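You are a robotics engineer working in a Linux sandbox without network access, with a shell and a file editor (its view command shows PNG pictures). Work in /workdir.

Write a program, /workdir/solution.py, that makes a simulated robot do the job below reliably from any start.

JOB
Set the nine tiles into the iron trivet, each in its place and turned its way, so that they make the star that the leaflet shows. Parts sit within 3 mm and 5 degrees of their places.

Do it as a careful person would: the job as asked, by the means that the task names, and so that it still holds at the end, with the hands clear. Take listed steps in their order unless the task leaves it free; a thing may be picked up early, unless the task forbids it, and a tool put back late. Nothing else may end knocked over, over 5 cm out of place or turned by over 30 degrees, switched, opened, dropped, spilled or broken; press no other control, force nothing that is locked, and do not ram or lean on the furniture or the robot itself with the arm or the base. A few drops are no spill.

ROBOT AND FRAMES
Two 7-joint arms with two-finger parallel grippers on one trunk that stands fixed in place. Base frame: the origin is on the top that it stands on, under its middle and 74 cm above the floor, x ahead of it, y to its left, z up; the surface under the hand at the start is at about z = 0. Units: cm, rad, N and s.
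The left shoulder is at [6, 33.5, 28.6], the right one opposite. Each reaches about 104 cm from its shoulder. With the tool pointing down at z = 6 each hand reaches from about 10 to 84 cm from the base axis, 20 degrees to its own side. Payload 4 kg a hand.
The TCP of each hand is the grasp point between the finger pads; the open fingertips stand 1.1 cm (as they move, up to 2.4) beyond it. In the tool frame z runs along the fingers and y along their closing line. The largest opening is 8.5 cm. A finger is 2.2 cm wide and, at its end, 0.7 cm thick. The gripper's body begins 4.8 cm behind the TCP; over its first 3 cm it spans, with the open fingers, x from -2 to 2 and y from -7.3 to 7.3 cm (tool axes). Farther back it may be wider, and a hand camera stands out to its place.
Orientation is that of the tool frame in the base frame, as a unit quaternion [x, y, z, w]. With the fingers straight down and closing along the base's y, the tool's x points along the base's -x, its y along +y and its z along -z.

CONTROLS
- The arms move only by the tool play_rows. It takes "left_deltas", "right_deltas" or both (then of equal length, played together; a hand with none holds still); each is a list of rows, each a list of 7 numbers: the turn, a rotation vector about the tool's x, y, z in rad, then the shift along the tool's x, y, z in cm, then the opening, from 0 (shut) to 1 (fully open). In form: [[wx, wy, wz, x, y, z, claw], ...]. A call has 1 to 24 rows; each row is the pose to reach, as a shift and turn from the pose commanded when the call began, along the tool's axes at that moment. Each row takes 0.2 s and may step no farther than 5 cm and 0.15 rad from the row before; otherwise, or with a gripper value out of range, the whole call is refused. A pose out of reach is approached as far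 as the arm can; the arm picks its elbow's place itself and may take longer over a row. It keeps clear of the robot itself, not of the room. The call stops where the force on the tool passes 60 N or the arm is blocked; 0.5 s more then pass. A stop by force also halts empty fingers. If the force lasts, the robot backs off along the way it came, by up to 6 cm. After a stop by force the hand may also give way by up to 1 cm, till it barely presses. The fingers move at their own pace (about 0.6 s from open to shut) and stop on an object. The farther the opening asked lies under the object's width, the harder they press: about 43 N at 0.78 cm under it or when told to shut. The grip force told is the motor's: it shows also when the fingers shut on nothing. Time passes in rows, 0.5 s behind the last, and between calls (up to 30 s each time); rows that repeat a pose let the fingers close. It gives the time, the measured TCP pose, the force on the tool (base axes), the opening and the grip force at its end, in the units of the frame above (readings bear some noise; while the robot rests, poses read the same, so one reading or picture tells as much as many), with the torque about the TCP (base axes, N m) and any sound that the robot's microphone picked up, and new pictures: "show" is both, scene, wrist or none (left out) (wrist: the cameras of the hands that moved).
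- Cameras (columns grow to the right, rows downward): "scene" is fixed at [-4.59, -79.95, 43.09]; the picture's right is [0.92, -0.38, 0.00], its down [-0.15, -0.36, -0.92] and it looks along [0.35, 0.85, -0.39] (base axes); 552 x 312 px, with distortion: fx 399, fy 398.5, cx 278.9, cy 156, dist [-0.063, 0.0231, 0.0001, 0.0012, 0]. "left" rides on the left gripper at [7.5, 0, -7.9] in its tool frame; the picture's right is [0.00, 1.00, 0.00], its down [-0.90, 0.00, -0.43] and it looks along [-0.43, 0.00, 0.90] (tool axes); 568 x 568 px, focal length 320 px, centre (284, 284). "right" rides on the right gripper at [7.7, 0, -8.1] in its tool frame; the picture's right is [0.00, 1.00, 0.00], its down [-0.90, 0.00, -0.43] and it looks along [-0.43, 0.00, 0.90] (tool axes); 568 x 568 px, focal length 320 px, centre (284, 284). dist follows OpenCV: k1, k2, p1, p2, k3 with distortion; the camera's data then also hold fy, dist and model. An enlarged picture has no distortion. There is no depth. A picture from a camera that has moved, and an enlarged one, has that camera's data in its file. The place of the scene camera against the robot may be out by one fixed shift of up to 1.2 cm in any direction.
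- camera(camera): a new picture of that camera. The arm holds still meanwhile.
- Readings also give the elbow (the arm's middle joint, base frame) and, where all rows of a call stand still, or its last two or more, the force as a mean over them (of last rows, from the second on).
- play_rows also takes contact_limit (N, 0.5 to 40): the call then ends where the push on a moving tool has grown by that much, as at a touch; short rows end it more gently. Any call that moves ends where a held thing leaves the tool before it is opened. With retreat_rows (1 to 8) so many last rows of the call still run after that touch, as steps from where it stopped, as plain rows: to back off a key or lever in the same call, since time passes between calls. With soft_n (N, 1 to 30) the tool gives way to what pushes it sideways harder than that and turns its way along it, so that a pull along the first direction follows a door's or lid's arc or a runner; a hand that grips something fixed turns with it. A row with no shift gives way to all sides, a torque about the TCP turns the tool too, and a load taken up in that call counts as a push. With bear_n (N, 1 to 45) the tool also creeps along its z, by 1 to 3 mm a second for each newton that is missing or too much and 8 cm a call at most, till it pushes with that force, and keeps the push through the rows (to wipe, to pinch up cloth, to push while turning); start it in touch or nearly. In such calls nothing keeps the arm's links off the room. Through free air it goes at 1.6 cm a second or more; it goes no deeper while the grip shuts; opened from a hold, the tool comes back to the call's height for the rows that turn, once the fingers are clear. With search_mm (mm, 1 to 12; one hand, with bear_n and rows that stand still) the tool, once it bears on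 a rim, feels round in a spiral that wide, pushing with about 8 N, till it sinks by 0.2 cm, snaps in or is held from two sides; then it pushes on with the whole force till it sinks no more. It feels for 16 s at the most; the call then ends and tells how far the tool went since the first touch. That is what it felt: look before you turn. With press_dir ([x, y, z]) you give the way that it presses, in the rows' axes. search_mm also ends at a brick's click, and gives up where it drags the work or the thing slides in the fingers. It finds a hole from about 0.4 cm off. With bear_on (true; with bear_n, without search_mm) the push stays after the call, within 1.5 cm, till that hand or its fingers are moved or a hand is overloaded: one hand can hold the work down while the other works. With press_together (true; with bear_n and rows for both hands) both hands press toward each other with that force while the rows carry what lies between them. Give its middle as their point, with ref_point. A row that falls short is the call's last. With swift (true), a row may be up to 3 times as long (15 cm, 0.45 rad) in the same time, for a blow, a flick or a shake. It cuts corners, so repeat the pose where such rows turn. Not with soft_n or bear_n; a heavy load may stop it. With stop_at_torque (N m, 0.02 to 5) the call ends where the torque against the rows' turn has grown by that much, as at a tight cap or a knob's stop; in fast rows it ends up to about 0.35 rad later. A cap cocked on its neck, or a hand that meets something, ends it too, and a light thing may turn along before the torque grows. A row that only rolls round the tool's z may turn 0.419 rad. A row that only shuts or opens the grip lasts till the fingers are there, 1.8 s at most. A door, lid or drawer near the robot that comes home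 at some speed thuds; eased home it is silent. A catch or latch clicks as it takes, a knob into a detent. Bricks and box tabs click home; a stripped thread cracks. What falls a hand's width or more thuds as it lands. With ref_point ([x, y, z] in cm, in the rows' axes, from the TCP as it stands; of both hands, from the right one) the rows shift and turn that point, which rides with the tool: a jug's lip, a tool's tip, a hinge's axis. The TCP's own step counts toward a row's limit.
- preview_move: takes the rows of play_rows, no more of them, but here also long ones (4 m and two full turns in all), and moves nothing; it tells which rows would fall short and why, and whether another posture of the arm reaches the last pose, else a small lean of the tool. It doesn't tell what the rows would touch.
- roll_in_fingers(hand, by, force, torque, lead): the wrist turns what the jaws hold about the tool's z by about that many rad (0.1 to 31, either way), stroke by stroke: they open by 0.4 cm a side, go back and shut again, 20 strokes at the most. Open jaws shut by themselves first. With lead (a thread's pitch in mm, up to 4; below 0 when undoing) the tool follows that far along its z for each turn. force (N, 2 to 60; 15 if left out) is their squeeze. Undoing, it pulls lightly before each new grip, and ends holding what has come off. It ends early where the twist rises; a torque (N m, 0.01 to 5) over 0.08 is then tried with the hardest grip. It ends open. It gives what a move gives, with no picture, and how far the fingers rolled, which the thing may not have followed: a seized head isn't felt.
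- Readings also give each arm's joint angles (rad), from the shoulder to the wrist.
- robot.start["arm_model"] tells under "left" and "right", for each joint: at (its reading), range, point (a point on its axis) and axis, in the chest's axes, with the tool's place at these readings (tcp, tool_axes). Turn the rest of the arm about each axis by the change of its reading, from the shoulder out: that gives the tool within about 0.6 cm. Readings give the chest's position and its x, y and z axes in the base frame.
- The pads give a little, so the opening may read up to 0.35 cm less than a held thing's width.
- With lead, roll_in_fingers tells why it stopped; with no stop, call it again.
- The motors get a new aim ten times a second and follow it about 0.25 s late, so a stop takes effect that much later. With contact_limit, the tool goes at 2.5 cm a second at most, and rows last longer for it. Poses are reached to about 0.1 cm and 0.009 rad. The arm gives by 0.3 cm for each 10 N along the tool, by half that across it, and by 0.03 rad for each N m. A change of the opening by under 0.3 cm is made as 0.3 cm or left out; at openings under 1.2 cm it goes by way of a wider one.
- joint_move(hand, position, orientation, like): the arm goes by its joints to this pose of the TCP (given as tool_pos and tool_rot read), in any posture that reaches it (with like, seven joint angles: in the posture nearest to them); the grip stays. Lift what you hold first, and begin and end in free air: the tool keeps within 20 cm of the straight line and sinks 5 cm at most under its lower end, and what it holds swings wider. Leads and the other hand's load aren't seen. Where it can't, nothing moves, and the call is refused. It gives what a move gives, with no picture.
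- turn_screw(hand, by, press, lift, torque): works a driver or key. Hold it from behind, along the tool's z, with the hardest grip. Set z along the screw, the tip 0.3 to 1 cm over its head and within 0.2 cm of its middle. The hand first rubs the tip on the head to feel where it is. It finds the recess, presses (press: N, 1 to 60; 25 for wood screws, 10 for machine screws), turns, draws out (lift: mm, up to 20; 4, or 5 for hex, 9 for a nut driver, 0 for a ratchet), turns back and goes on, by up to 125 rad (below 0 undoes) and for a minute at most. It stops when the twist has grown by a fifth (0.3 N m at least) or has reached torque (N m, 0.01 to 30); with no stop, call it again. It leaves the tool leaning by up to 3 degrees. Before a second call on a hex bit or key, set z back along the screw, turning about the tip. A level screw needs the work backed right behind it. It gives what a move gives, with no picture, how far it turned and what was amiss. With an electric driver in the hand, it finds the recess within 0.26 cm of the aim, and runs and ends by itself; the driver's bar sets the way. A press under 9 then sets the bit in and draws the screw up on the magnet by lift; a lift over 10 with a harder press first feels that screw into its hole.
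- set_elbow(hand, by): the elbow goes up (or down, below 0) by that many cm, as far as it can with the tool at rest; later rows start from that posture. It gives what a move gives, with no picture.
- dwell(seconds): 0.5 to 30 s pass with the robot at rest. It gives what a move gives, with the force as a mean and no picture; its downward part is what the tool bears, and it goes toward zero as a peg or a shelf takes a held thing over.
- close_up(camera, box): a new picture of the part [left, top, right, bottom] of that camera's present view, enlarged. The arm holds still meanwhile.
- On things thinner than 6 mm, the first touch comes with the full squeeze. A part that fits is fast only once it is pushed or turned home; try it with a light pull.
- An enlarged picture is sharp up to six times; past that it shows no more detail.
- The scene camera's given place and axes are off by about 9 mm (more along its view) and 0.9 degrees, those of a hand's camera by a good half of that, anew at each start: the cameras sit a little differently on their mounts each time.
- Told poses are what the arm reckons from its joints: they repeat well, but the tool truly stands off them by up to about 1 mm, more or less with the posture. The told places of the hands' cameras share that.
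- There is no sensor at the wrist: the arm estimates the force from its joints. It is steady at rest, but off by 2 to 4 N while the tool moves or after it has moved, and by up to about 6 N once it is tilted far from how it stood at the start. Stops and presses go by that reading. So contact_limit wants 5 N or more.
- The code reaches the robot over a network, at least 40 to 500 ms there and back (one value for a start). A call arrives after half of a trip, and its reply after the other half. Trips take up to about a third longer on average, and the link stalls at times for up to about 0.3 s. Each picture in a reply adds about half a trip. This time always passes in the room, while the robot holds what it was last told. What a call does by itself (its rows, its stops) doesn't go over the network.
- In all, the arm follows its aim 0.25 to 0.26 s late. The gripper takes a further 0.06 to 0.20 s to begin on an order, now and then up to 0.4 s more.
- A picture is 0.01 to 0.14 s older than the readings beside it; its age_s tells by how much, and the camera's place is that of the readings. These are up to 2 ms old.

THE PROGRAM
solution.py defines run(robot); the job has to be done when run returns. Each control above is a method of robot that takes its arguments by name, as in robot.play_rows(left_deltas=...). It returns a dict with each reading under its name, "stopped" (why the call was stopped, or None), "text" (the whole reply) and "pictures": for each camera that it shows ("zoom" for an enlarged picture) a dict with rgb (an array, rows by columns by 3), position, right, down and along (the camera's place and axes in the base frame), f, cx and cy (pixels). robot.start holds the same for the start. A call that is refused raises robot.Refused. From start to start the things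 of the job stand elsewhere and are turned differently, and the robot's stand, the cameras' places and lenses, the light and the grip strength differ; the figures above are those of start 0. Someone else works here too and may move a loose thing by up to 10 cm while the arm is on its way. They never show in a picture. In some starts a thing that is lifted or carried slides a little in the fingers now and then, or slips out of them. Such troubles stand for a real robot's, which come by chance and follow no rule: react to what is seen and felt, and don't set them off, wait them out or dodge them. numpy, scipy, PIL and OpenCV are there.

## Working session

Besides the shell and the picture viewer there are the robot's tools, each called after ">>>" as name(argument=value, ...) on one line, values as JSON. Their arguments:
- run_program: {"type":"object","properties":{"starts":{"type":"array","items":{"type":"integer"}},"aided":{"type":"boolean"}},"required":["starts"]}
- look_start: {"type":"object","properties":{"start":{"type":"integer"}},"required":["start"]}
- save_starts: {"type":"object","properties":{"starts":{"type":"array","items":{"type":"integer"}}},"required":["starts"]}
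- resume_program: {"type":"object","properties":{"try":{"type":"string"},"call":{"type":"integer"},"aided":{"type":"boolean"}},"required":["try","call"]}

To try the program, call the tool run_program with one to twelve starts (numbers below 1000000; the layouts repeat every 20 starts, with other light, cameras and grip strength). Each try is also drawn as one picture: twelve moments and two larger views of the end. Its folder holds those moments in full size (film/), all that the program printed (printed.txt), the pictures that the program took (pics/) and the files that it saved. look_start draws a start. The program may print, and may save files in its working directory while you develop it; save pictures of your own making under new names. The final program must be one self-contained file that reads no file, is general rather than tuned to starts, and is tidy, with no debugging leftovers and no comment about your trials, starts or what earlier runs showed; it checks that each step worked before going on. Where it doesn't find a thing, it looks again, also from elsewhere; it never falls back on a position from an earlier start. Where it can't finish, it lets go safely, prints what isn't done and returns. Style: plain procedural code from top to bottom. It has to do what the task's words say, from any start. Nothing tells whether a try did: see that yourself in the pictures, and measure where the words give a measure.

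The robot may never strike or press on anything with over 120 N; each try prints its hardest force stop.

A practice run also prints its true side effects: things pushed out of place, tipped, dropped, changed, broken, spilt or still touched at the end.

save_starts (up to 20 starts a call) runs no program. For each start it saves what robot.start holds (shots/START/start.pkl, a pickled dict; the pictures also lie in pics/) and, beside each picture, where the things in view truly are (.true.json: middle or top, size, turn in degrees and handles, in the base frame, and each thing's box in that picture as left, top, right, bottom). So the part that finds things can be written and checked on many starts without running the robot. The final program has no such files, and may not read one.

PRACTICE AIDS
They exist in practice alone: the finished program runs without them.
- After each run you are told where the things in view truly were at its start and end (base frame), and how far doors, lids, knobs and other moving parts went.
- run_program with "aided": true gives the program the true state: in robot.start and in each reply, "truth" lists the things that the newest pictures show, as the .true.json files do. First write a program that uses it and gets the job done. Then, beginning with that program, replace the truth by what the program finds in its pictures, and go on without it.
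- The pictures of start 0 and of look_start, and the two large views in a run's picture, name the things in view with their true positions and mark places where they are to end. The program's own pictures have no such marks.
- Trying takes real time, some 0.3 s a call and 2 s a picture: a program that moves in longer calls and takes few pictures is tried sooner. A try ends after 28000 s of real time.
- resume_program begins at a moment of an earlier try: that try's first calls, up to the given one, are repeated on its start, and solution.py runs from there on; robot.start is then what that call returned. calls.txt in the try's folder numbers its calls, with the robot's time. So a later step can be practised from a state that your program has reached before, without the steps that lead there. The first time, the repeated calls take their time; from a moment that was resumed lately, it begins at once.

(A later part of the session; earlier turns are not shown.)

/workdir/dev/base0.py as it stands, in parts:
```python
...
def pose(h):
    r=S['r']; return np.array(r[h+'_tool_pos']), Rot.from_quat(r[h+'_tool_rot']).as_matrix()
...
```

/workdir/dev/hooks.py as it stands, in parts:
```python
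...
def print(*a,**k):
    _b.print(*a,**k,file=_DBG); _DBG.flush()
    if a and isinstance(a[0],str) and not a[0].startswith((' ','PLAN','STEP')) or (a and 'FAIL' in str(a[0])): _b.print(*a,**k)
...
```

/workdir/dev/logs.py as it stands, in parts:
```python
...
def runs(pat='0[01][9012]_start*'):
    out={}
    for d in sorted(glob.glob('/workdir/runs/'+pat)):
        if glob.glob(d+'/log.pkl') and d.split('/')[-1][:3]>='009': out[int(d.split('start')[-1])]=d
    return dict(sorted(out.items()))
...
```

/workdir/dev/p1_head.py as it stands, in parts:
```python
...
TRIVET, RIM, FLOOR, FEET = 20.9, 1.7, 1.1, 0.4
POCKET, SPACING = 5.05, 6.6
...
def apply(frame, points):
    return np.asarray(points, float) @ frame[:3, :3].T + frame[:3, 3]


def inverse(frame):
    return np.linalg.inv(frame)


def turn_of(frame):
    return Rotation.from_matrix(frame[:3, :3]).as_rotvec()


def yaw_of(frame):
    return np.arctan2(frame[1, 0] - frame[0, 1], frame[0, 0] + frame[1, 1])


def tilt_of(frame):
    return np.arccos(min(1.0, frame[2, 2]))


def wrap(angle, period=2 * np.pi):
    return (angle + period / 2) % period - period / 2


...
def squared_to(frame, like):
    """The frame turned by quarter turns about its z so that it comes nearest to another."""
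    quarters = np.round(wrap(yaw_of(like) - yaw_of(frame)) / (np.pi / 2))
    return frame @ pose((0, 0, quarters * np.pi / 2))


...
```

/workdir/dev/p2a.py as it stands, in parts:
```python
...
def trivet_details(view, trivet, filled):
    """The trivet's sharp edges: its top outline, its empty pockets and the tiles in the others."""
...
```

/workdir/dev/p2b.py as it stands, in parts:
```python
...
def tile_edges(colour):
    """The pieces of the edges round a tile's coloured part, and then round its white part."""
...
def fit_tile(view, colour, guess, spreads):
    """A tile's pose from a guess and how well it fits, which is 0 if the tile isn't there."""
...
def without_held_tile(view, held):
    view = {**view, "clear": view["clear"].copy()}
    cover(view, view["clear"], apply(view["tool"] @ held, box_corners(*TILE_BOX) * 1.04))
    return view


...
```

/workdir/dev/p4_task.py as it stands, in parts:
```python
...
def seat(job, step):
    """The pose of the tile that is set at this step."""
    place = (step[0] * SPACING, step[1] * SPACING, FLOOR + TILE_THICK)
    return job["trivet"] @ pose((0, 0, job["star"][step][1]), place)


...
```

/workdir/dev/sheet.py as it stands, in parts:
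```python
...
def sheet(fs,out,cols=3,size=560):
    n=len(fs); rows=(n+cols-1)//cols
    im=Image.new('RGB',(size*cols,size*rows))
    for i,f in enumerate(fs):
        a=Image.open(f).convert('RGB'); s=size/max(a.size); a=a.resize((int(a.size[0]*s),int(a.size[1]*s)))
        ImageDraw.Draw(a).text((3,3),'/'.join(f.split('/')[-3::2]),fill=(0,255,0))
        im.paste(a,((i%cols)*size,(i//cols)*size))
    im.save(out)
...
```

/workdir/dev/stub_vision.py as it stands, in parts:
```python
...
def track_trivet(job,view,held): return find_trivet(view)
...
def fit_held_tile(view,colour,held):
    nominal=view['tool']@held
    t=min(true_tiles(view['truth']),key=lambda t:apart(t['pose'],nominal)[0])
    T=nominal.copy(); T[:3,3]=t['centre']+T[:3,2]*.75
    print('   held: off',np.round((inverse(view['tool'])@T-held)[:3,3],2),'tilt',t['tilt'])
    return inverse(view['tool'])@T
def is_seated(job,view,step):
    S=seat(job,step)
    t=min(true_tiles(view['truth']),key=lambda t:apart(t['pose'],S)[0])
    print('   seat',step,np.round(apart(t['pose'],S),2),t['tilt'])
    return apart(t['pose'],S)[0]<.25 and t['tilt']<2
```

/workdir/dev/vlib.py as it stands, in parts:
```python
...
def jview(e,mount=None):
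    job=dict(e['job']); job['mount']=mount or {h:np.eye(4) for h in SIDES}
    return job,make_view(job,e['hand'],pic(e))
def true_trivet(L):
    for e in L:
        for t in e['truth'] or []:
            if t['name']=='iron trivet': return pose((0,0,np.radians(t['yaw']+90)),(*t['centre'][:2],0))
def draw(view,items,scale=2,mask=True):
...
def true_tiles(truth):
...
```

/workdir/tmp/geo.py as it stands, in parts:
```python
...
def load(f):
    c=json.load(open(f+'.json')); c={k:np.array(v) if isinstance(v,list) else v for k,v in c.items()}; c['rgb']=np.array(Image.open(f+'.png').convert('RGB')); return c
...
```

```bash
cd /workdir/dev; cat p4_task.py; cat hooks.py
```

```text
# ---------------------------------------------------------------- looking round

def take_view(job, hand):
    reply = job["robot"].camera(camera=hand)
    job["reading"].update(reply)
    return make_view(job, hand, reply["pictures"][hand])


def winding(job, hand, tool):
    """The camera's heading counted from the arm's own; the wrist can't turn through zero."""
    out = apply(tool, (0, 0, -WRIST)) - shoulder(job, hand)
    return (stance_of(tool)[5] - np.arctan2(out[1], out[0])) % (2 * np.pi)


def look_at(job, hand, spot, height, shun=None):
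    """A view of a spot on the table from the nearest heading that differs from the one to shun."""
    now = winding(job, hand, job["aim"][hand])
    options = []
    for heading, ahead in itertools.product(np.arange(0, 2 * np.pi, np.pi / 8), (0, 6, 12)):
        back = (0.2 * height - 5 + ahead) * np.array([np.cos(heading), np.sin(heading)])
        tool = tool_pose([*(spot[:2] - back), height, 0, 0, heading])
        wound = winding(job, hand, tool)
        if (NEAR < stretch(job, hand, tool) < FAR and room(job, hand, [tool]) > 1.5
                and 0.3 < wound < 2 * np.pi - 0.3
                and (shun is None or abs(wrap(heading - shun)) > 1.8)):
            options.append((abs(wound - now) + 0.5 * ahead, tool))
    for _, tool in sorted(options, key=lambda option: option[0])[:5]:
        if travel(job, hand, tool, max(height, 12)):
            return take_view(job, hand)
    return None


def nearest_hand(job, spot):
    return min(SIDES, key=lambda hand: abs(np.linalg.norm((spot - shoulder(job, hand))[:2]) - 30))


def look_from_above(job, spot, height, shun=None):
    hand = nearest_hand(job, spot)
    make_way(job, hand)
    return look_at(job, hand, spot, height, shun)


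def search_spots(job):
    """Spots that cover the table within reach, those near the trivet first."""
    middle = job["trivet"][:3, 3] if job["trivet"] is not None else np.array([30.0, 0, 0])
    spots = [np.array([x, y, 0.0]) for x in (18, 40, 62) for y in (-48, -24, 0, 24, 48)]
    return sorted(spots, key=lambda spot: np.linalg.norm(spot - middle))


def find_layout(job):
    """Finds the trivet and the leaflet from high above, and returns the views taken."""
    for hand in SIDES:
        tool = job["aim"][hand]
        move_straight(job, hand, [shifted(tool, UP * max(36 - tool[2, 3], 2))], 3.5)
    views = []
    for hand, side in SIDES.items():
        travel(job, hand, tool_pose([37, 16 * side, 36, 0, 0.1, 0]), 36)
        views.append(take_view(job, hand))
    spots = search_spots(job)
    new = list(views)
    while True:
        for view in new:
            if job["trivet"] is None:
                job["trivet"] = find_trivet(view)
            if job["leaflet"] is None:
                job["leaflet"], job["star"] = find_leaflet(view)
        if job["trivet"] is not None and job["leaflet"] is not None:
            return views
        if not spots:
            raise RuntimeError("the trivet or the leaflet can't be found")
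        view = look_from_above(job, spots.pop(0), 36)
        new = [view] if view else []
        views += new


def set_trivet(job, trivet):
    """Notes the trivet's pose, with its x toward the leaflet."""
    lean = wrap(yaw_of(trivet) - yaw_of(job["leaflet"]), np.pi / 2)
    job["trivet"] = pose((0, 0, yaw_of(job["leaflet"]) + lean), (*trivet[:2, 3], 0))


def calibrate(job, hand):
    """Learns how the hand's camera sits on its mount from two opposite views of the trivet."""
    make_way(job, hand)
    views, shun = [], None
    for _ in range(6):
        view = look_at(job, hand, job["trivet"][:3, 3], 17, shun)
        trivet = find_trivet(view) if view else None
        shun = stance_of(job["aim"][hand])[5]
        if trivet is None:
            find_trivet_again(job, hand)
            views = []
            continue
        set_trivet(job, trivet)
        views.append(view)
        if len(views) > 1:
            mount, trivet = fit_mount(views[-2:], job["trivet"])
            if mount is not None:
                job["mount"][hand] = mount
                set_trivet(job, trivet)
                return
    raise RuntimeError(f"the {hand} camera can't be checked against the trivet")


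def find_trivet_again(job, hand):
    shun = None
    for height in (24, 32, 32):
        view = look_at(job, hand, job["trivet"][:3, 3], height, shun)
        trivet = find_trivet(view) if view else None
        if trivet is not None:
            set_trivet(job, trivet)
            return
        shun = stance_of(job["aim"][hand])[5]
    raise RuntimeError("the trivet can't be found again")


def note_tiles(job, view):
    """Enters the loose tiles that a view shows in the list of tiles, and returns them."""
    seen = []
    for colour, frame in find_tiles(job, view):
        if any(apart(frame, seat(job, step))[0] < 2.5 for step in job["done"]):
            continue
        distance = np.linalg.norm(frame[:3, 3] - view["eye"][:3, 3])
        known = [tile for tile in job["tiles"] if tile["colour"] == colour
                 and np.linalg.norm((frame - tile["pose"])[:2, 3]) < 2.5]
        if known:
            tile = known[0]
            if colour == "yellow":
                frame = squared_to(frame, tile["pose"])
            shift, turn = apart(frame, tile["pose"])
            if distance < max(tile["seen from"], 18) or shift > 1.2 or turn > 0.35:
                tile.update({"pose": frame, "seen from": distance})
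        else:
            tile = {"colour": colour, "pose": frame, "seen from": distance, "failed": []}
            job["tiles"].append(tile)
        seen.append(tile)
    return seen


def forget(job, tile):
    job["tiles"] = [other for other in job["tiles"] if other is not tile]


def tiles_missing(job):
    colours = [tile["colour"] for tile in job["tiles"]]
    colours += [job["star"][step][0] for step in job["done"]]
    return [colour for colour, count in TILE_COUNT.items() if colours.count(colour) < count]


def search_tiles(job, first_spots):
    """Looks at one spot after another, the first ones from two sides, till no tile is missing."""
    looks = [(spot, 24, again) for spot in first_spots for again in (False, True)]
    looks += [(spot, 30, False) for spot in search_spots(job)]
    for spot, height, again in looks:
        if not tiles_missing(job):
            return
        shun = stance_of(job["aim"][nearest_hand(job, spot)])[5] if again else None
        view = look_from_above(job, spot, height, shun)
        if view:
            note_tiles(job, view)


def flanks(job):
    """The spots to either side of the trivet, the one with fewer known tiles first."""
    sides = [apply(inverse(job["trivet"]), tile["pose"][:3, 3])[1] for tile in job["tiles"]]
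    side = -1 if np.sum(np.sign(sides)) >= 0 else 1
    return [apply(job["trivet"], (3, way * 26, 0)) for way in (side, -side)]


# ---------------------------------------------------------------- choosing a grip

def seat(job, step):
    """The pose of the tile that is set at this step."""
    place = (step[0] * SPACING, step[1] * SPACING, FLOOR + TILE_THICK)
    return job["trivet"] @ pose((0, 0, job["star"][step][1]), place)


def grip_pose(side, lean):
    """The tool's pose in the frame of the tile that it holds."""
    depth = BITE - FINGER_HALF * abs(np.sin(lean))
    return (pose((0, 0, side * np.pi / 2)) @ pose((0, lean, 0), (0, 0, -depth))
            @ DOWNWARD @ pose(place=(0, 0, -TIP)))


def fingertip_points(tool, opening):
    across = np.array([opening / 2, opening / 2 + FINGER_THICK])
    return apply(tool, list(itertools.product(np.linspace(-FINGER_HALF, FINGER_HALF, 5),
                                              np.r_[across, -across], (TIP, TIP - 0.7))))


def finger_room(job, tile, tool, opening):
    """The gap between the open fingertips and the trivet or the other tiles."""
    points = fingertip_points(tool, opening)
    others = [other["pose"] for other in job["tiles"] if other is not tile]
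    others += [seat(job, step) for step in job["done"]]
    gaps = [box_distance(other, *TILE_BOX, points).min() for other in others]
    return min(gaps + [box_distance(job["trivet"], *TRIVET_BOX, points).min() + 0.35])


def grip_cost(job, plan):
    """How awkward a plan is; infinite if it can't be done."""
    hand, tile = plan["hand"], plan["tile"]
    take, put = tile["pose"] @ plan["grip"], plan["goal"] @ plan["grip"]
    stretches = [stretch(job, hand, shifted(tool, UP * up)) for tool in (take, put) for up in (0, 4)]
    if min(stretches) < NEAR - 0.2 or max(stretches) > FAR:
        return np.inf
    gap = room(job, hand, [take, put])
    fingers = finger_room(job, tile, take, plan["opening"])
    if gap < 0.4 or fingers < 0.15:
        return np.inf
    winds = np.array([winding(job, hand, tool) for tool in (job["aim"][hand], take, put)])
    return (6 * abs(plan["lean"]) + 0.15 * max(max(stretches) - 55, 0) + max(2 - gap, 0)
            + 3 * max(0.7 - fingers, 0) + 1.0 * (plan["opening"] == NARROW)
            + 0.5 * (hand != job["busy hand"]) + 0.15 * abs(np.diff(winds)).sum()
            + 3 * np.maximum(abs(winds[1:] - np.pi) - 2.6, 0).sum()
            + 3 * tile["failed"].count((hand, plan["side"])) + 1.0 * len(tile["failed"]))


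def over(frame, grip, height):
    return shifted(frame @ grip, UP * height)


def choose_plan(job, tiles, goal):
    """The easiest way to bring one of these tiles to the goal, or None."""
    plans = []
    for tile, hand, side in itertools.product(tiles, SIDES, range(4)):
        quarters = range(4) if tile["colour"] == "yellow" else [0]
        for quarter, opening in itertools.product(quarters, (WIDE, NARROW)):
            found = []
            for lean in (0, 0.1, -0.1, 0.2, -0.2, 0.3, -0.3, 0.4, -0.4, 0.5, -0.5):
                plan = {"tile": tile, "hand": hand, "side": side, "lean": lean,
                        "opening": opening, "grip": grip_pose(side, lean),
                        "goal": goal @ pose((0, 0, quarter * np.pi / 2))}
                plan["cost"] = grip_cost(job, plan)
                if plan["cost"] < np.inf:
                    found.append(plan)
                if len(found) == 2:
                    break
            plans += found
    for plan in sorted(plans, key=lambda plan: plan["cost"])[:24]:
        hand, grip = plan["hand"], plan["grip"]
        take = over(plan["tile"]["pose"], grip, LOOK)
        path, joints = route(job, hand, joints_now(job, hand), job["aim"][hand], take, CROSS)
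        if path and route(job, hand, joints, take, over(plan["goal"], grip, HOVER), CROSS)[0]:
            return plan
    return None


# ---------------------------------------------------------------- setting a tile

def holding(job, hand):
    return (job["opening"][hand] == SQUEEZE
            and abs(job["reading"][hand + "_gripper_width"] - TILE) < 0.35)


def raise_hand(job, hand, by):
    move_straight(job, hand, [shifted(job["aim"][hand], UP * by)])


def close_in(job, plan):
    """Brings the hand over the tile and measures it there. True if it is ready to be taken."""
    hand, tile = plan["hand"], plan["tile"]
    make_way(job, hand)
    job["busy hand"] = hand
    job["opening"][hand] = plan["opening"]
    arrived = travel(job, hand, over(tile["pose"], plan["grip"], LOOK), CROSS)
    for _ in range(3):
        if not arrived:
            break
        before = tile["pose"]
        if not any(other is tile for other in note_tiles(job, take_view(job, hand))):
            forget(job, tile)
            search_tiles(job, [before[:3, 3]])
            for other in job["tiles"]:
                if apart(other["pose"], before)[0] < 2.5:
                    other["failed"] = tile["failed"] + [(hand, plan["side"])]
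            return False
        if grip_cost(job, plan) > plan["cost"] + 2:
            return False
        shift, turn = apart(before, tile["pose"])
        if shift < 0.7 and turn < 0.08:
            return True
        arrived = move_straight(job, hand, [over(tile["pose"], plan["grip"], LOOK)])
    tile["failed"].append((hand, plan["side"]))
    return False


def pick_up(job, plan):
    """Takes the measured tile by two sides and lifts it. True if the hand holds it."""
    hand, tile = plan["hand"], plan["tile"]
    take = tile["pose"] @ plan["grip"]
    above = tile["pose"] @ pose(place=(0, 0, 1.8)) @ plan["grip"]
    move_straight(job, hand, [above])
    move_straight(job, hand, [take], 0.5, guarded=True)
    if apart(tool_now(job, hand), take)[0] < 0.45:
        set_opening(job, hand, SQUEEZE)
        if holding(job, hand):
            forget(job, tile)
            move_straight(job, hand, [above, over(tile["pose"], plan["grip"], LOOK)], 1.0)
            return True
        set_opening(job, hand, plan["opening"])
    tile["failed"].append((hand, plan["side"]))
    raise_hand(job, hand, LOOK + 1)
    return False


def line_up(job, plan, step):
    """Holds the tile just over its pocket; returns the tool pose that seats it, or None."""
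    hand = plan["hand"]
    held = inverse(plan["grip"])
    quarter = inverse(seat(job, step)) @ plan["goal"]
    for _ in range(6):
        hover = over(seat(job, step) @ quarter, inverse(held), HOVER)
        if apart(job["aim"][hand], hover)[0] < 1.5:
            move_straight(job, hand, [hover])
        else:
            travel(job, hand, hover, CROSS)
        if not holding(job, hand):
            return None
        view = take_view(job, hand)
        measured = fit_held_tile(view, plan["tile"]["colour"], held)
        held = held if measured is None else measured
        trivet = track_trivet(job, view, held)
        if trivet is None:
            find_trivet_again(job, hand)
            continue
        set_trivet(job, trivet)
        put = seat(job, step) @ quarter @ inverse(held)
        shift, turn = apart(view["tool"], shifted(put, UP * HOVER))
        if shift < 0.5 and turn < 0.05:
            return put
    return None


def put_in(job, plan, step):
    """Lowers the held tile into its pocket, lets go and looks whether it sits."""
    hand = plan["hand"]
    for _ in range(3):
        put = line_up(job, plan, step)
        if put is None:
            break
        lowest = fingertip_points(put, TILE)[:, 2].min()
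        put = shifted(put, UP * max(-0.08, RIM + 0.05 - lowest))
        move_straight(job, hand, [shifted(put, UP * 0.95)])
        move_straight(job, hand, [put], 0.25, guarded=True)
        if not holding(job, hand) or tool_now(job, hand)[2, 3] < put[2, 3] + 0.3:
            break
        raise_hand(job, hand, HOVER - 0.5)
    spot = apply(tool_now(job, hand), (0, 0, TIP))
    if holding(job, hand):
        let_go(job, hand)
    else:
        print(f"The {plan['tile']['colour']} tile slipped out of the fingers.")
    job["opening"][hand] = RELEASE
    raise_hand(job, hand, LOOK + 0.5)
    check_seat(job, take_view(job, hand), step)
    search_tiles(job, [spot])


def let_go(job, hand):
    """Lowers the tile till it rests on something, and opens the fingers."""
    tool = job["aim"][hand]
    if tool[2, 3] > 4.6:
        move_straight(job, hand, [shifted(tool, UP * (2.4 - tool[2, 3]))], 0.4, guarded=True)
    set_opening(job, hand, RELEASE)


def check_seat(job, view, step):
    """Counts the step as done if the view shows its tile lying flat in its pocket."""
    if is_seated(job, view, step):
        job["tiles"] = [tile for tile in job["tiles"]
                        if apart(tile["pose"], seat(job, step))[0] > 2.5]
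        job["done"].append(step)
    else:
        note_tiles(job, view)


def set_tile(job, step):
    colour = job["star"][step][0]
    for _ in range(12):
        if step in job["done"]:
            return
        tiles = [tile for tile in job["tiles"] if tile["colour"] == colour]
        on_trivet = [tile for tile in tiles
                     if box_distance(job["trivet"], *TRIVET_BOX, tile["pose"][:3, 3]) < 2]
        if not tiles:
            search_tiles(job, flanks(job))
            if colour in tiles_missing(job) and not any(t["colour"] == colour for t in job["tiles"]):
                raise RuntimeError(f"no loose {colour} tile can be found")
            continue
        plan = choose_plan(job, on_trivet or tiles, seat(job, step))
        if plan is None:
            raise RuntimeError(f"no {colour} tile can be gripped")
        if close_in(job, plan) and pick_up(job, plan):
            put_in(job, plan, step)
    if step not in job["done"]:
        raise RuntimeError(f"the {colour} tile can't be seated")


def run(robot):
    job = {"robot": robot, "reading": dict(robot.start), "arms": robot.start["arm_model"],
           "opening": {hand: WIDE for hand in SIDES}, "mount": {hand: np.eye(4) for hand in SIDES},
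           "trivet": None, "leaflet": None, "star": None, "tiles": [], "done": [],
           "busy hand": "right"}
    job["aim"] = {hand: tool_now(job, hand) for hand in SIDES}
    try:
        views = find_layout(job)
        for hand in SIDES:
            calibrate(job, hand)
        for view in views:
            note_tiles(job, remounted(job, view))
        search_tiles(job, flanks(job))
        for step in STEPS:
            set_tile(job, step)
        print("All nine tiles sit in the trivet.")
    except (RuntimeError, robot.Refused) as trouble:
        print(f"Not finished, because {trouble}. {9 - len(job['done'])} tiles aren't set.")
    for hand in SIDES:
        if holding(job, hand):
            let_go(job, hand)
        park(job, hand)


# ================= development hooks =================
import pickle as _pickle, sys as _sys, time as _time, traceback as _tb
import builtins as _b
_DBG=open('dbg.txt','w')
def print(*a,**k):
    _b.print(*a,**k,file=_DBG); _DBG.flush()
    if a and isinstance(a[0],str) and not a[0].startswith((' ','PLAN','STEP')) or (a and 'FAIL' in str(a[0])): _b.print(*a,**k)
np.set_printoptions(precision=2,suppress=True,linewidth=200)
_LOG=[]; _BOARDS={}
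def true_tiles(truth):
    out=[]
    _BOARDS.update({t['name']:t for t in truth if 'board' in t['name']})
    for t in truth:
        if not t['name'].endswith(' tile'): continue
        c=np.array(t['centre']); T=pose((0,0,np.radians(t['yaw']+180)))
        if t['tilt']>3 and _BOARDS and c[2]<1.75:
            b=min(_BOARDS.values(),key=lambda b:np.linalg.norm(c-b['centre'])); B=pose((0,0,np.radians(b['yaw'])),b['centre'])
            l=apply(inverse(B),c)[:2]; k=np.argmax(abs(l)-np.array(b['size'][:2])/2); d=B[:3,k]*np.sign(l[k])
            T=pose(np.cross(UP,d)*np.radians(t['tilt']))@T
        T[:3,3]=c+T[:3,2]*.75
        out.append(dict(colour={'ce':'yellow','st':'red','co':'blue'}[t['name'][:2]],pose=T,centre=c,tilt=t['tilt']))
    return out
_make_view=make_view
def make_view(job,hand,picture):
    import copy
    names=[]; f=_sys._getframe(1)
    while f and len(names)<5: names.append(f.f_code.co_name); f=f.f_back
    names=[n for n in names if n not in ('take_view','_w')]
    p=dict(picture); p['rgb']=cv2.imencode('.png',p['rgb'])[1]
    st={k:copy.deepcopy(v) for k,v in job.items() if k not in ('robot','reading','arms')}
    st['reading']={k:v for k,v in job['reading'].items() if k not in ('pictures','text','arm_model')}
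    _LOG.append(dict(tag=names,hand=hand,pic=p,truth=job['reading'].get('truth'),job=st,plan=copy.deepcopy(_PLAN.get('plan')),step=_PLAN.get('step')))
    print('  view',len(_LOG)-1,hand,names[:2],'t',job['reading']['t'])
    return _make_view(job,hand,picture)
_PLAN={}
_choose=choose_plan
def choose_plan(job,tiles,goal,*a,**k):
    t0=_time.process_time(); p=_choose(job,tiles,goal,*a,**k); _PLAN['plan']=p
    if p: print('PLAN',p['tile']['colour'],p['tile']['pose'][:3,3],'tilt %.0f'%np.degrees(tilt_of(p['tile']['pose'])),p['hand'],'side',p['side'],'lean',p['lean'],p['opening'],'cost %.1f'%p['cost'],'cpu %.1f'%(_time.process_time()-t0))
    else: print('PLAN none')
    return p
_set_tile=set_tile
def set_tile(job,step):
    _PLAN['step']=step; print('STEP',step); return _set_tile(job,step)
_play=play
def play(job,hand,path,guarded=False):
    ok=_play(job,hand,path,guarded); r=job['reading']
    if not ok or guarded: print('  play' if ok else '  PLAYFAIL',_sys._getframe(2).f_code.co_name,hand,'guarded' if guarded else '',tool_now(job,hand)[:3,3],'err',(tool_now(job,hand)-path[-1])[:3,3],'F',r[hand+'_wrist_force'],'w',r[hand+'_gripper_width'],'elb',r[hand+'_elbow'][2],'q7',r[hand+'_joint angles'][6],'t',r['t'],(r['stopped'] or '')[:150], '' if ok or r['stopped'] else r['text'][-300:])
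    return ok
_travel=travel
def travel(job,hand,goal,*a):
    ok=_travel(job,hand,goal,*a)
    if not ok: print('  TRAVELFAIL',hand,_sys._getframe(1).f_code.co_name,stance_of(job['aim'][hand]),stance_of(goal),joints_now(job,hand))
    return ok
_run=run
def run(robot):
    try: _run(robot)
    finally:
        _pickle.dump(_LOG,open('log.pkl','wb')); print('cpu',_time.process_time())
```

```bash
cd /workdir; du -sh runs/*/log.pkl; ls runs/012_start16; ls tmp; cd dev; cat logs.py vlib.py t_tile.py t_cal.py
```

```text
7.0M	runs/005_start12/log.pkl
12M	runs/006_start12/log.pkl
11M	runs/007_start12/log.pkl
5.9M	runs/008_start0/log.pkl
5.9M	runs/008_start10/log.pkl
14M	runs/009_start0/log.pkl
14M	runs/009_start10/log.pkl
14M	runs/010_start1/log.pkl
12M	runs/010_start2/log.pkl
13M	runs/010_start3/log.pkl
14M	runs/010_start4/log.pkl
14M	runs/011_start11/log.pkl
26M	runs/011_start12/log.pkl
17M	runs/011_start5/log.pkl
15M	runs/011_start6/log.pkl
13M	runs/011_start7/log.pkl
14M	runs/011_start8/log.pkl
15M	runs/011_start9/log.pkl
16M	runs/012_start13/log.pkl
14M	runs/012_start14/log.pkl
15M	runs/012_start15/log.pkl
12M	runs/012_start16/log.pkl
15M	runs/012_start17/log.pkl
13M	runs/012_start18/log.pkl
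13M	runs/012_start19/log.pkl
calls.txt
dbg.txt
film.png
log.pkl
printed.txt
solution.py
a.png
b.png
chk.py
geo.py
kin.py
mounts.pkl
scene0.png
scene1.png
wr0.png
wr1.png
wr2.png
wr3.png
import pickle,glob,cv2,numpy as np
def runs(pat='0[01][9012]_start*'):
    out={}
    for d in sorted(glob.glob('/workdir/runs/'+pat)):
        if glob.glob(d+'/log.pkl') and d.split('/')[-1][:3]>='009': out[int(d.split('start')[-1])]=d
    return dict(sorted(out.items()))
def load(d):
    L=pickle.load(open(d+'/log.pkl','rb'))
    return L
def pic(e):
    p=dict(e['pic']); p['rgb']=cv2.imdecode(p['rgb'],1); return p
def sheet(ims,cols,size,name='/workdir/tmp/a.png'):
    ims=[cv2.resize(i,(size,int(size*i.shape[0]/i.shape[1])),interpolation=cv2.INTER_AREA) for i in ims]
    while len(ims)%cols: ims.append(np.zeros_like(ims[0]))
    cv2.imwrite(name,np.vstack([np.hstack(ims[i:i+cols]) for i in range(0,len(ims),cols)])[...,::-1])
import sys,os; sys.path.insert(0,'/workdir/dev')
from logs import *
np.set_printoptions(precision=2,suppress=True,linewidth=200)
GAMMA=float(os.environ.get('G',1))
for _f in ('p1_head','p2a','p2b','p2c','p3_motion','p4_task'):
    _p=f'/workdir/dev/{_f}.py'
    if os.path.exists(_p): exec(compile(open(_p).read(),_p,'exec'))
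def jview(e,mount=None):
    job=dict(e['job']); job['mount']=mount or {h:np.eye(4) for h in SIDES}
    return job,make_view(job,e['hand'],pic(e))
def true_trivet(L):
    for e in L:
        for t in e['truth'] or []:
            if t['name']=='iron trivet': return pose((0,0,np.radians(t['yaw']+90)),(*t['centre'][:2],0))
def draw(view,items,scale=2,mask=True):
    im=np.clip(view['rgb'],0,255).astype(np.uint8)
    im=cv2.resize(im,None,fx=scale,fy=scale,interpolation=cv2.INTER_CUBIC)
    if mask:
        cs,_=cv2.findContours(cv2.resize(np.uint8(view['clear']>0.5),None,fx=scale,fy=scale),cv2.RETR_LIST,cv2.CHAIN_APPROX_SIMPLE); cv2.drawContours(im,cs,-1,(255,0,255),1)
    for frame,edges,ok in items:
        P=(project(view,apply(frame,edges[:,:2]))+.5)*scale-.5
        for k,(a,b) in enumerate(P):
            cv2.line(im,tuple(np.int32(a*16)),tuple(np.int32((a*.2+b*.8)*16)),(0,255,0) if ok is None or ok[k] else (0,200,255),1,cv2.LINE_AA,4)
    return im
_B={}
def true_tiles(truth):
    out=[]
    _B.update({t['name']:t for t in truth if 'board' in t['name']})
    for t in truth:
        if not t['name'].endswith(' tile'): continue
        c=np.array(t['centre']); T=pose((0,0,np.radians(t['yaw']+180)))
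        if t['tilt']>3 and _B and c[2]<1.75:
            b=min(_B.values(),key=lambda b:np.linalg.norm(c-b['centre'])); B=pose((0,0,np.radians(b['yaw'])),b['centre'])
            l=apply(inverse(B),c)[:2]; k=np.argmax(abs(l)-np.array(b['size'][:2])/2); d=B[:3,k]*np.sign(l[k])
            T=pose(np.cross(UP,d)*np.radians(t['tilt']))@T
        T[:3,3]=c+T[:3,2]*.75
        if t['tilt']<1 and abs(c[2]-1.6)<.01: T[2,3]=2.3
        if t['tilt']<1 and abs(c[2]-1.9)<.01: T[2,3]=2.6
        out.append(dict(colour={'ce':'yellow','st':'red','co':'blue'}[t['name'][:2]],pose=T,centre=c,tilt=t['tilt']))
    return out
from vlib import *
import time
M=pickle.load(open('../tmp/mounts.pkl','rb'))
E={'close':[], 'far':[],'mid':[]}; bad=[]; t0=time.time(); n=0; miss={'far':0,'mid':0,'close':0}; fp=[]
for s,d in runs().items():
    L=load(d)
    for i,e in enumerate(L):
        if e['tag'][0] not in('close_in','find_layout','look_at'): continue
        kind={'close_in':'close','find_layout':'far'}.get(e['tag'][0],'mid')
        job,v=jview(e,M[s]); job['leaflet']=L[-1]['job']['leaflet']; job['tiles']=job['tiles'] if 'known' in sys.argv else []; n+=1
        F=find_tiles(job,v); TT=true_tiles(e['truth']); used=set()
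        for t in TT:
            P=project(v,apply(t['pose'],np.c_[SQUARE*2.4,np.zeros(4)])); vis=sample(v['clear'],P).min()>.99
            m=[k for k,(c,f) in enumerate(F) if c==t['colour'] and apart(f,t['pose'])[0]<2]
            used|=set(m)
            target=kind=='close' and np.linalg.norm((t['pose']-v['tool'])[:2,3])<3.5
            k2=kind if kind!='close' or target else 'mid'
            if m:
                f=F[m[0]][1]; f=squared_to(f,t['pose']) if t['colour']=='yellow' else f
                err=np.r_[(f-t['pose'])[:3,3],np.degrees(wrap(yaw_of(f)-yaw_of(t['pose']))),np.degrees(tilt_of(f))-t['tilt']]
                E[k2].append(np.r_[err,'yrb'.index(t['colour'][0])])
                if target and (abs(err[:3]).max()>.3 or abs(err[4])>3.5): print('off',s,i,t['colour'],err,t['tilt']); bad.append((v,t['pose'],f,t['colour'],f'{s}.{i}'))
            elif vis:
                miss[k2]+=1
                if k2!='mid' or 'mid' in sys.argv: bad.append((v,t['pose'],None,t['colour'],f'{s}.{i}'))
        for k,(c,f) in enumerate(F):
            if k not in used: print('FP',s,i,c,f[:3,3]); bad.append((v,f,f,c,f'FP{s}.{i}'))
print('time per view',(time.time()-t0)/n,'missed',miss)
for k,x in E.items():
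    x=np.array(x)
    for c in range(3):
        y=x[x[:,5]==c,:5]; print(k,'yrb'[c],len(y),'mean',y.mean(0),'sd',y.std(0),'max',abs(y).max(0))
ims=[]
for v,T,f,c,name in bad[:96]:
    im=draw(v,[] if f is None else [(f,tile_edges(c),None)],2,False); p=project(v,T[:3,3])*2; r=int(2*4.5*v['f']/np.linalg.norm(T[:3,3]-v['eye'][:3,3]))
    im=cv2.resize(cv2.getRectSubPix(im,(2*r,2*r),tuple(map(float,p))),(200,200)); cv2.putText(im,name,(2,18),0,.6,(0,160,0),2); ims.append(im)
if ims: sheet(ims,10,200)
from vlib import *
import time
M={}; ims=[]; E=[]
for s,d in runs().items():
    L=load(d); T=true_trivet(L); M[s]={}
    for h in SIDES:
        es=[e for e in L if e['hand']==h and ('calibrate' in e['tag'][:2] or e['tag'][0]=='find_layout')]
        vs=[jview(e)[1] for e in es]; job=dict(trivet=T,done=[]); ts=[find_trivet(job,v) for v in vs]
        if any(t is None for t in ts): print('   FAIL',s,h,[t is None for t in ts]); continue
        r=fit_mount(vs,ts)
        if r is None: print('   no mount',s,h); continue
        m,t=r; M[s][h]=m; E.append(np.r_[(t-T)[:2,3],np.degrees(wrap(yaw_of(t)-yaw_of(T)))])
    out=f'{s:2d}'
    for i in (0,1):
      for mm in (None,M[s]):
        job,v=jview(L[i],mm); t0=time.time(); r=find_leaflet(v); TL=L[-1]['job']['leaflet']
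        if r is None: out+='  none'; continue
        lf,star=r; ok=all(star[k][0]==c and (c=='yellow' or abs(wrap(star[k][1]-y))<.1) for k,(c,y) in L[-1]['job']['star'].items())
        out+=f"  {(inverse(TL)@lf)[:2,3]} {np.degrees(wrap(yaw_of(lf)-yaw_of(TL))):.1f} {'' if ok else 'WRONG'}"
    print(out,'%.2f'%(time.time()-t0))
E=np.array(E); print(E.mean(0),E.std(0),abs(E).max(0))
pickle.dump(M,open('/workdir/tmp/mounts.pkl','wb'))
```

```bash
cd /workdir/dev; cat > t_held.py <<'EOF'
from vlib import *
import time
M=pickle.load(open('../tmp/mounts.pkl','rb'))
EH=[];ET=[];ER=[];bad=[];ES=[];n=0;ns=0
for s,d in runs().items():
    L=load(d); T=true_trivet(L)
    for i,e in enumerate(L):
        if e['tag'][0]=='line_up':
            job,v=jview(e,M[s]); plan=e['plan']; col=plan['tile']['colour']; held=inverse(plan['grip']); n+=1
            job['trivet']=squared_to(T,job['trivet'])@pose((0,0,np.random.randn()*.006),(*np.random.randn(2)*.1,0))
            TT=[t for t in true_tiles(e['truth']) if t['colour']==col and np.linalg.norm(t['centre']-(v['tool']@held)[:3,3])<2.5]
            m=fit_held_tile(v,col,held)
            if m is None: print('no held',s,i,col,len(TT)); bad.append((v,[(v['tool']@held,tile_edges(col),None)],f'H{s}.{i}'))
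            elif TT:
                f=v['tool']@m; t=TT[0]; c=apply(f,(0,0,-.75))
                err=np.r_[v['tool'][:3,:3].T@(c-t['centre']),np.degrees(wrap(yaw_of(f)-yaw_of(t['pose']),np.pi/2)),np.degrees(tilt_of(f))-t['tilt']]; EH.append(np.r_[err,'yrb'.index(col[0])])
                if abs(err[:3]).max()>.25 or abs(err[3:]).max()>3: print('held off',s,i,col,err); bad.append((v,[(f,tile_edges(col),None)],f'h{s}.{i}'))
            v2=without_held_tile(v,held if m is None else m); tr=track_trivet(job,v2)
            if tr is None: print('no trivet',s,i); bad.append((v2,[(job['trivet'],trivet_details(v2,job['trivet'],job['done']),None)],f'T{s}.{i}'))
            else:
                Tt=squared_to(T,tr); p=(*np.array(e['step'])*SPACING,RIM)
                err=np.r_[v['tool'][:3,:3].T@(apply(tr,p)-apply(Tt,p)),np.degrees(wrap(yaw_of(tr)-yaw_of(Tt)))]; ET.append(err)
                if abs(err[:2]).max()>.2: print('trivet off',s,i,err); bad.append((v2,[(tr,trivet_details(v2,tr,job['done']),None)],f't{s}.{i}'))
                if m is not None and TT: ER.append(EH[-1][:4]-err)
        if e['tag'][0]=='put_in':
            job,v=jview(e,M[s]); step=e['step']; col=job['star'][step][0]; ns+=1
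            job['trivet']=squared_to(T,job['trivet']); g=seat(job,step)
            true=any(t['colour']==col and np.linalg.norm(t['centre'][:2]-g[:2,3])<.3 and t['centre'][2]<2 and t['tilt']<2 for t in true_tiles(e['truth']))
            r=is_seated(job,v,step)
            frame,q=fit_tile(v,col,g,(0.1, 0.1, 0.1, 0.5, 0.5, 0.4)); off=inverse(g)@frame
            if true: ES.append(np.r_[off[:3,3],np.degrees(turn_of(off)),q,'yrb'.index(col[0])])
            if r!=true: print('seat',s,i,col,true,r,off[:3,3],np.degrees(turn_of(off)),q); bad.append((v,[(frame,tile_edges(col),None)],f'S{s}.{i}'))
print(n,ns)
for k,x in dict(held=EH,seat=ES).items():
    x=np.array(x)
    for c in range(3):
        y=x[x[:,-1]==c,:-1]; print(k,'yrb'[c],len(y),'mean',y.mean(0),'sd',y.std(0),'max',abs(y).max(0))
for k,x in dict(trivet=ET,rel=ER).items():
    y=np.array(x); print(k,len(y),'mean',y.mean(0),'sd',y.std(0),'max',abs(y).max(0))
ims=[]
for v,items,name in bad[:20]:
    im=draw(v,items,1); cv2.putText(im,name,(2,28),0,1,(0,160,0),2); ims.append(im)
if ims: sheet(ims,4,480)
EOF
time python t_held.py
```

```text
held off 0 7 yellow [0.61 0.07 0.29 0.33 2.65]
no trivet 0 7
no trivet 0 10
held off 0 14 red [ 1.33  0.36 -1.28 -0.1   0.58]
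no trivet 0 14
no trivet 1 7
held off 1 19 red [ 1.3  -0.32 -1.22 -0.09  1.03]
no trivet 2 13
no trivet 3 10
no trivet 4 7
held off 4 10 red [ 1.13  0.31 -1.16  0.5  -0.37]
held off 5 12 yellow [-0.32 -0.11  0.35 -0.42  1.81]
no trivet 5 12
held off 5 18 red [-0.26 -0.05  0.27 -0.78  0.52]
no trivet 5 18
held off 5 21 red [ 1.29 -0.43 -1.22  0.52 -0.24]
no trivet 5 21
no trivet 6 7
held off 6 13 red [ 1.13  0.37 -1.1  -0.33  1.15]
no trivet 6 31
seat 7 23 blue True False [-0.1  -0.09  0.5 ] [8.05 0.53 1.25] 0.6884246532076601
no trivet 8 7
no trivet 8 13
no trivet 8 16
no trivet 9 7
held off 9 10 red [ 1.09  0.32 -1.22  0.51  0.53]
held off 9 20 red [ 1.17 -0.35 -1.26 -0.39  1.07]
no trivet 10 10
no trivet 10 13
held off 10 19 red [ 1.14 -0.19 -1.25 -0.37  0.34]
no trivet 10 19
held off 10 22 red [-0.36  0.01  0.22  0.41  0.28]
trivet off 10 25 [ 0.02  0.22  0.02 -0.23]
held off 10 28 blue [-0.35  0.02  0.18  0.16  0.37]
trivet off 10 28 [-0.21 -0.05  0.03 -0.22]
held off 10 29 blue [-0.25  0.    0.16  0.16  0.95]
no trivet 11 7
no trivet 12 7
held off 12 10 red [ 1.26  0.36 -1.16 -0.04  0.79]
no trivet 12 18
no trivet 12 19
no trivet 12 23
held off 12 36 red [-0.34 -0.03  0.46  0.87  2.21]
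no trivet 12 48
no trivet 13 7
held off 13 18 red [ 1.19  0.43 -1.19  0.25 -0.59]
no trivet 14 7
no trivet 14 10
held off 14 23 blue [-0.28 -0.04  0.15 -0.4   1.23]
no trivet 15 11
no trivet 15 20
no trivet 15 36
no trivet 16 7
held off 16 10 red [ 1.21  0.28 -1.03  0.63  0.01]
no trivet 16 10
no held 16 16 red 1
seat 16 29 blue True False [-0.25 -0.19  0.67] [ -0.38 -12.55  -1.73] 0.6306547930221217
no trivet 17 7
held off 17 10 red [ 1.26 -0.28 -1.34 -0.19  0.84]
seat 17 29 blue True False [ 0.05 -0.17  0.38] [ -0.6  -14.2   -2.39] 0.5582625530700956
no trivet 18 7
seat 18 29 blue True False [-0.01 -0.12  0.23] [ -1.86 -10.11  -2.06] 0.7368946166134145
no trivet 19 7
held off 19 10 red [ 1.15  0.35 -1.    0.03  0.53]
189 184
held y 20 mean [-0.04  0.01  0.11  0.1   0.81] sd [0.17 0.05 0.08 0.23 0.66] max [0.61 0.12 0.35 0.52 2.65]
held r 87 mean [ 0.09  0.03 -0.09  0.03  0.59] sd [0.47 0.14 0.47 0.36 0.56] max [1.33 0.43 1.34 0.87 2.21]
held b 81 mean [-0.1   0.02  0.1  -0.    0.72] sd [0.07 0.06 0.05 0.31 0.48] max [0.35 0.16 0.24 0.81 2.16]
seat y 20 mean [ 0.02 -0.01 -0.04  0.04 -0.09  0.16  0.98] sd [0.05 0.04 0.04 0.32 0.42 0.26 0.02] max [0.12 0.09 0.11 1.04 0.99 0.74 1.  ]
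seat r 80 mean [ 0.   -0.   -0.01  0.    0.22  0.18  0.96] sd [0.06 0.06 0.04 0.53 0.41 0.3  0.02] max [0.18 0.18 0.1  1.75 1.16 0.9  0.99]
seat b 77 mean [-0.02 -0.03 -0.05 -0.02 -0.28  0.    0.95] sd [0.08 0.07 0.14 1.08 2.5  0.55 0.08] max [ 0.25  0.19  0.67  8.05 14.2   2.39  1.  ]
trivet 153 mean [ 0.02  0.01 -0.    0.11] sd [0.06 0.05 0.04 0.26] max [0.21 0.22 0.11 0.87]
rel 152 mean [-0.04  0.01  0.02 -0.08] sd [0.3  0.09 0.31 0.38] max [1.25 0.4  1.42 1.24]
real	0m14.824s
user	0m12.851s
sys	0m0.771s
```

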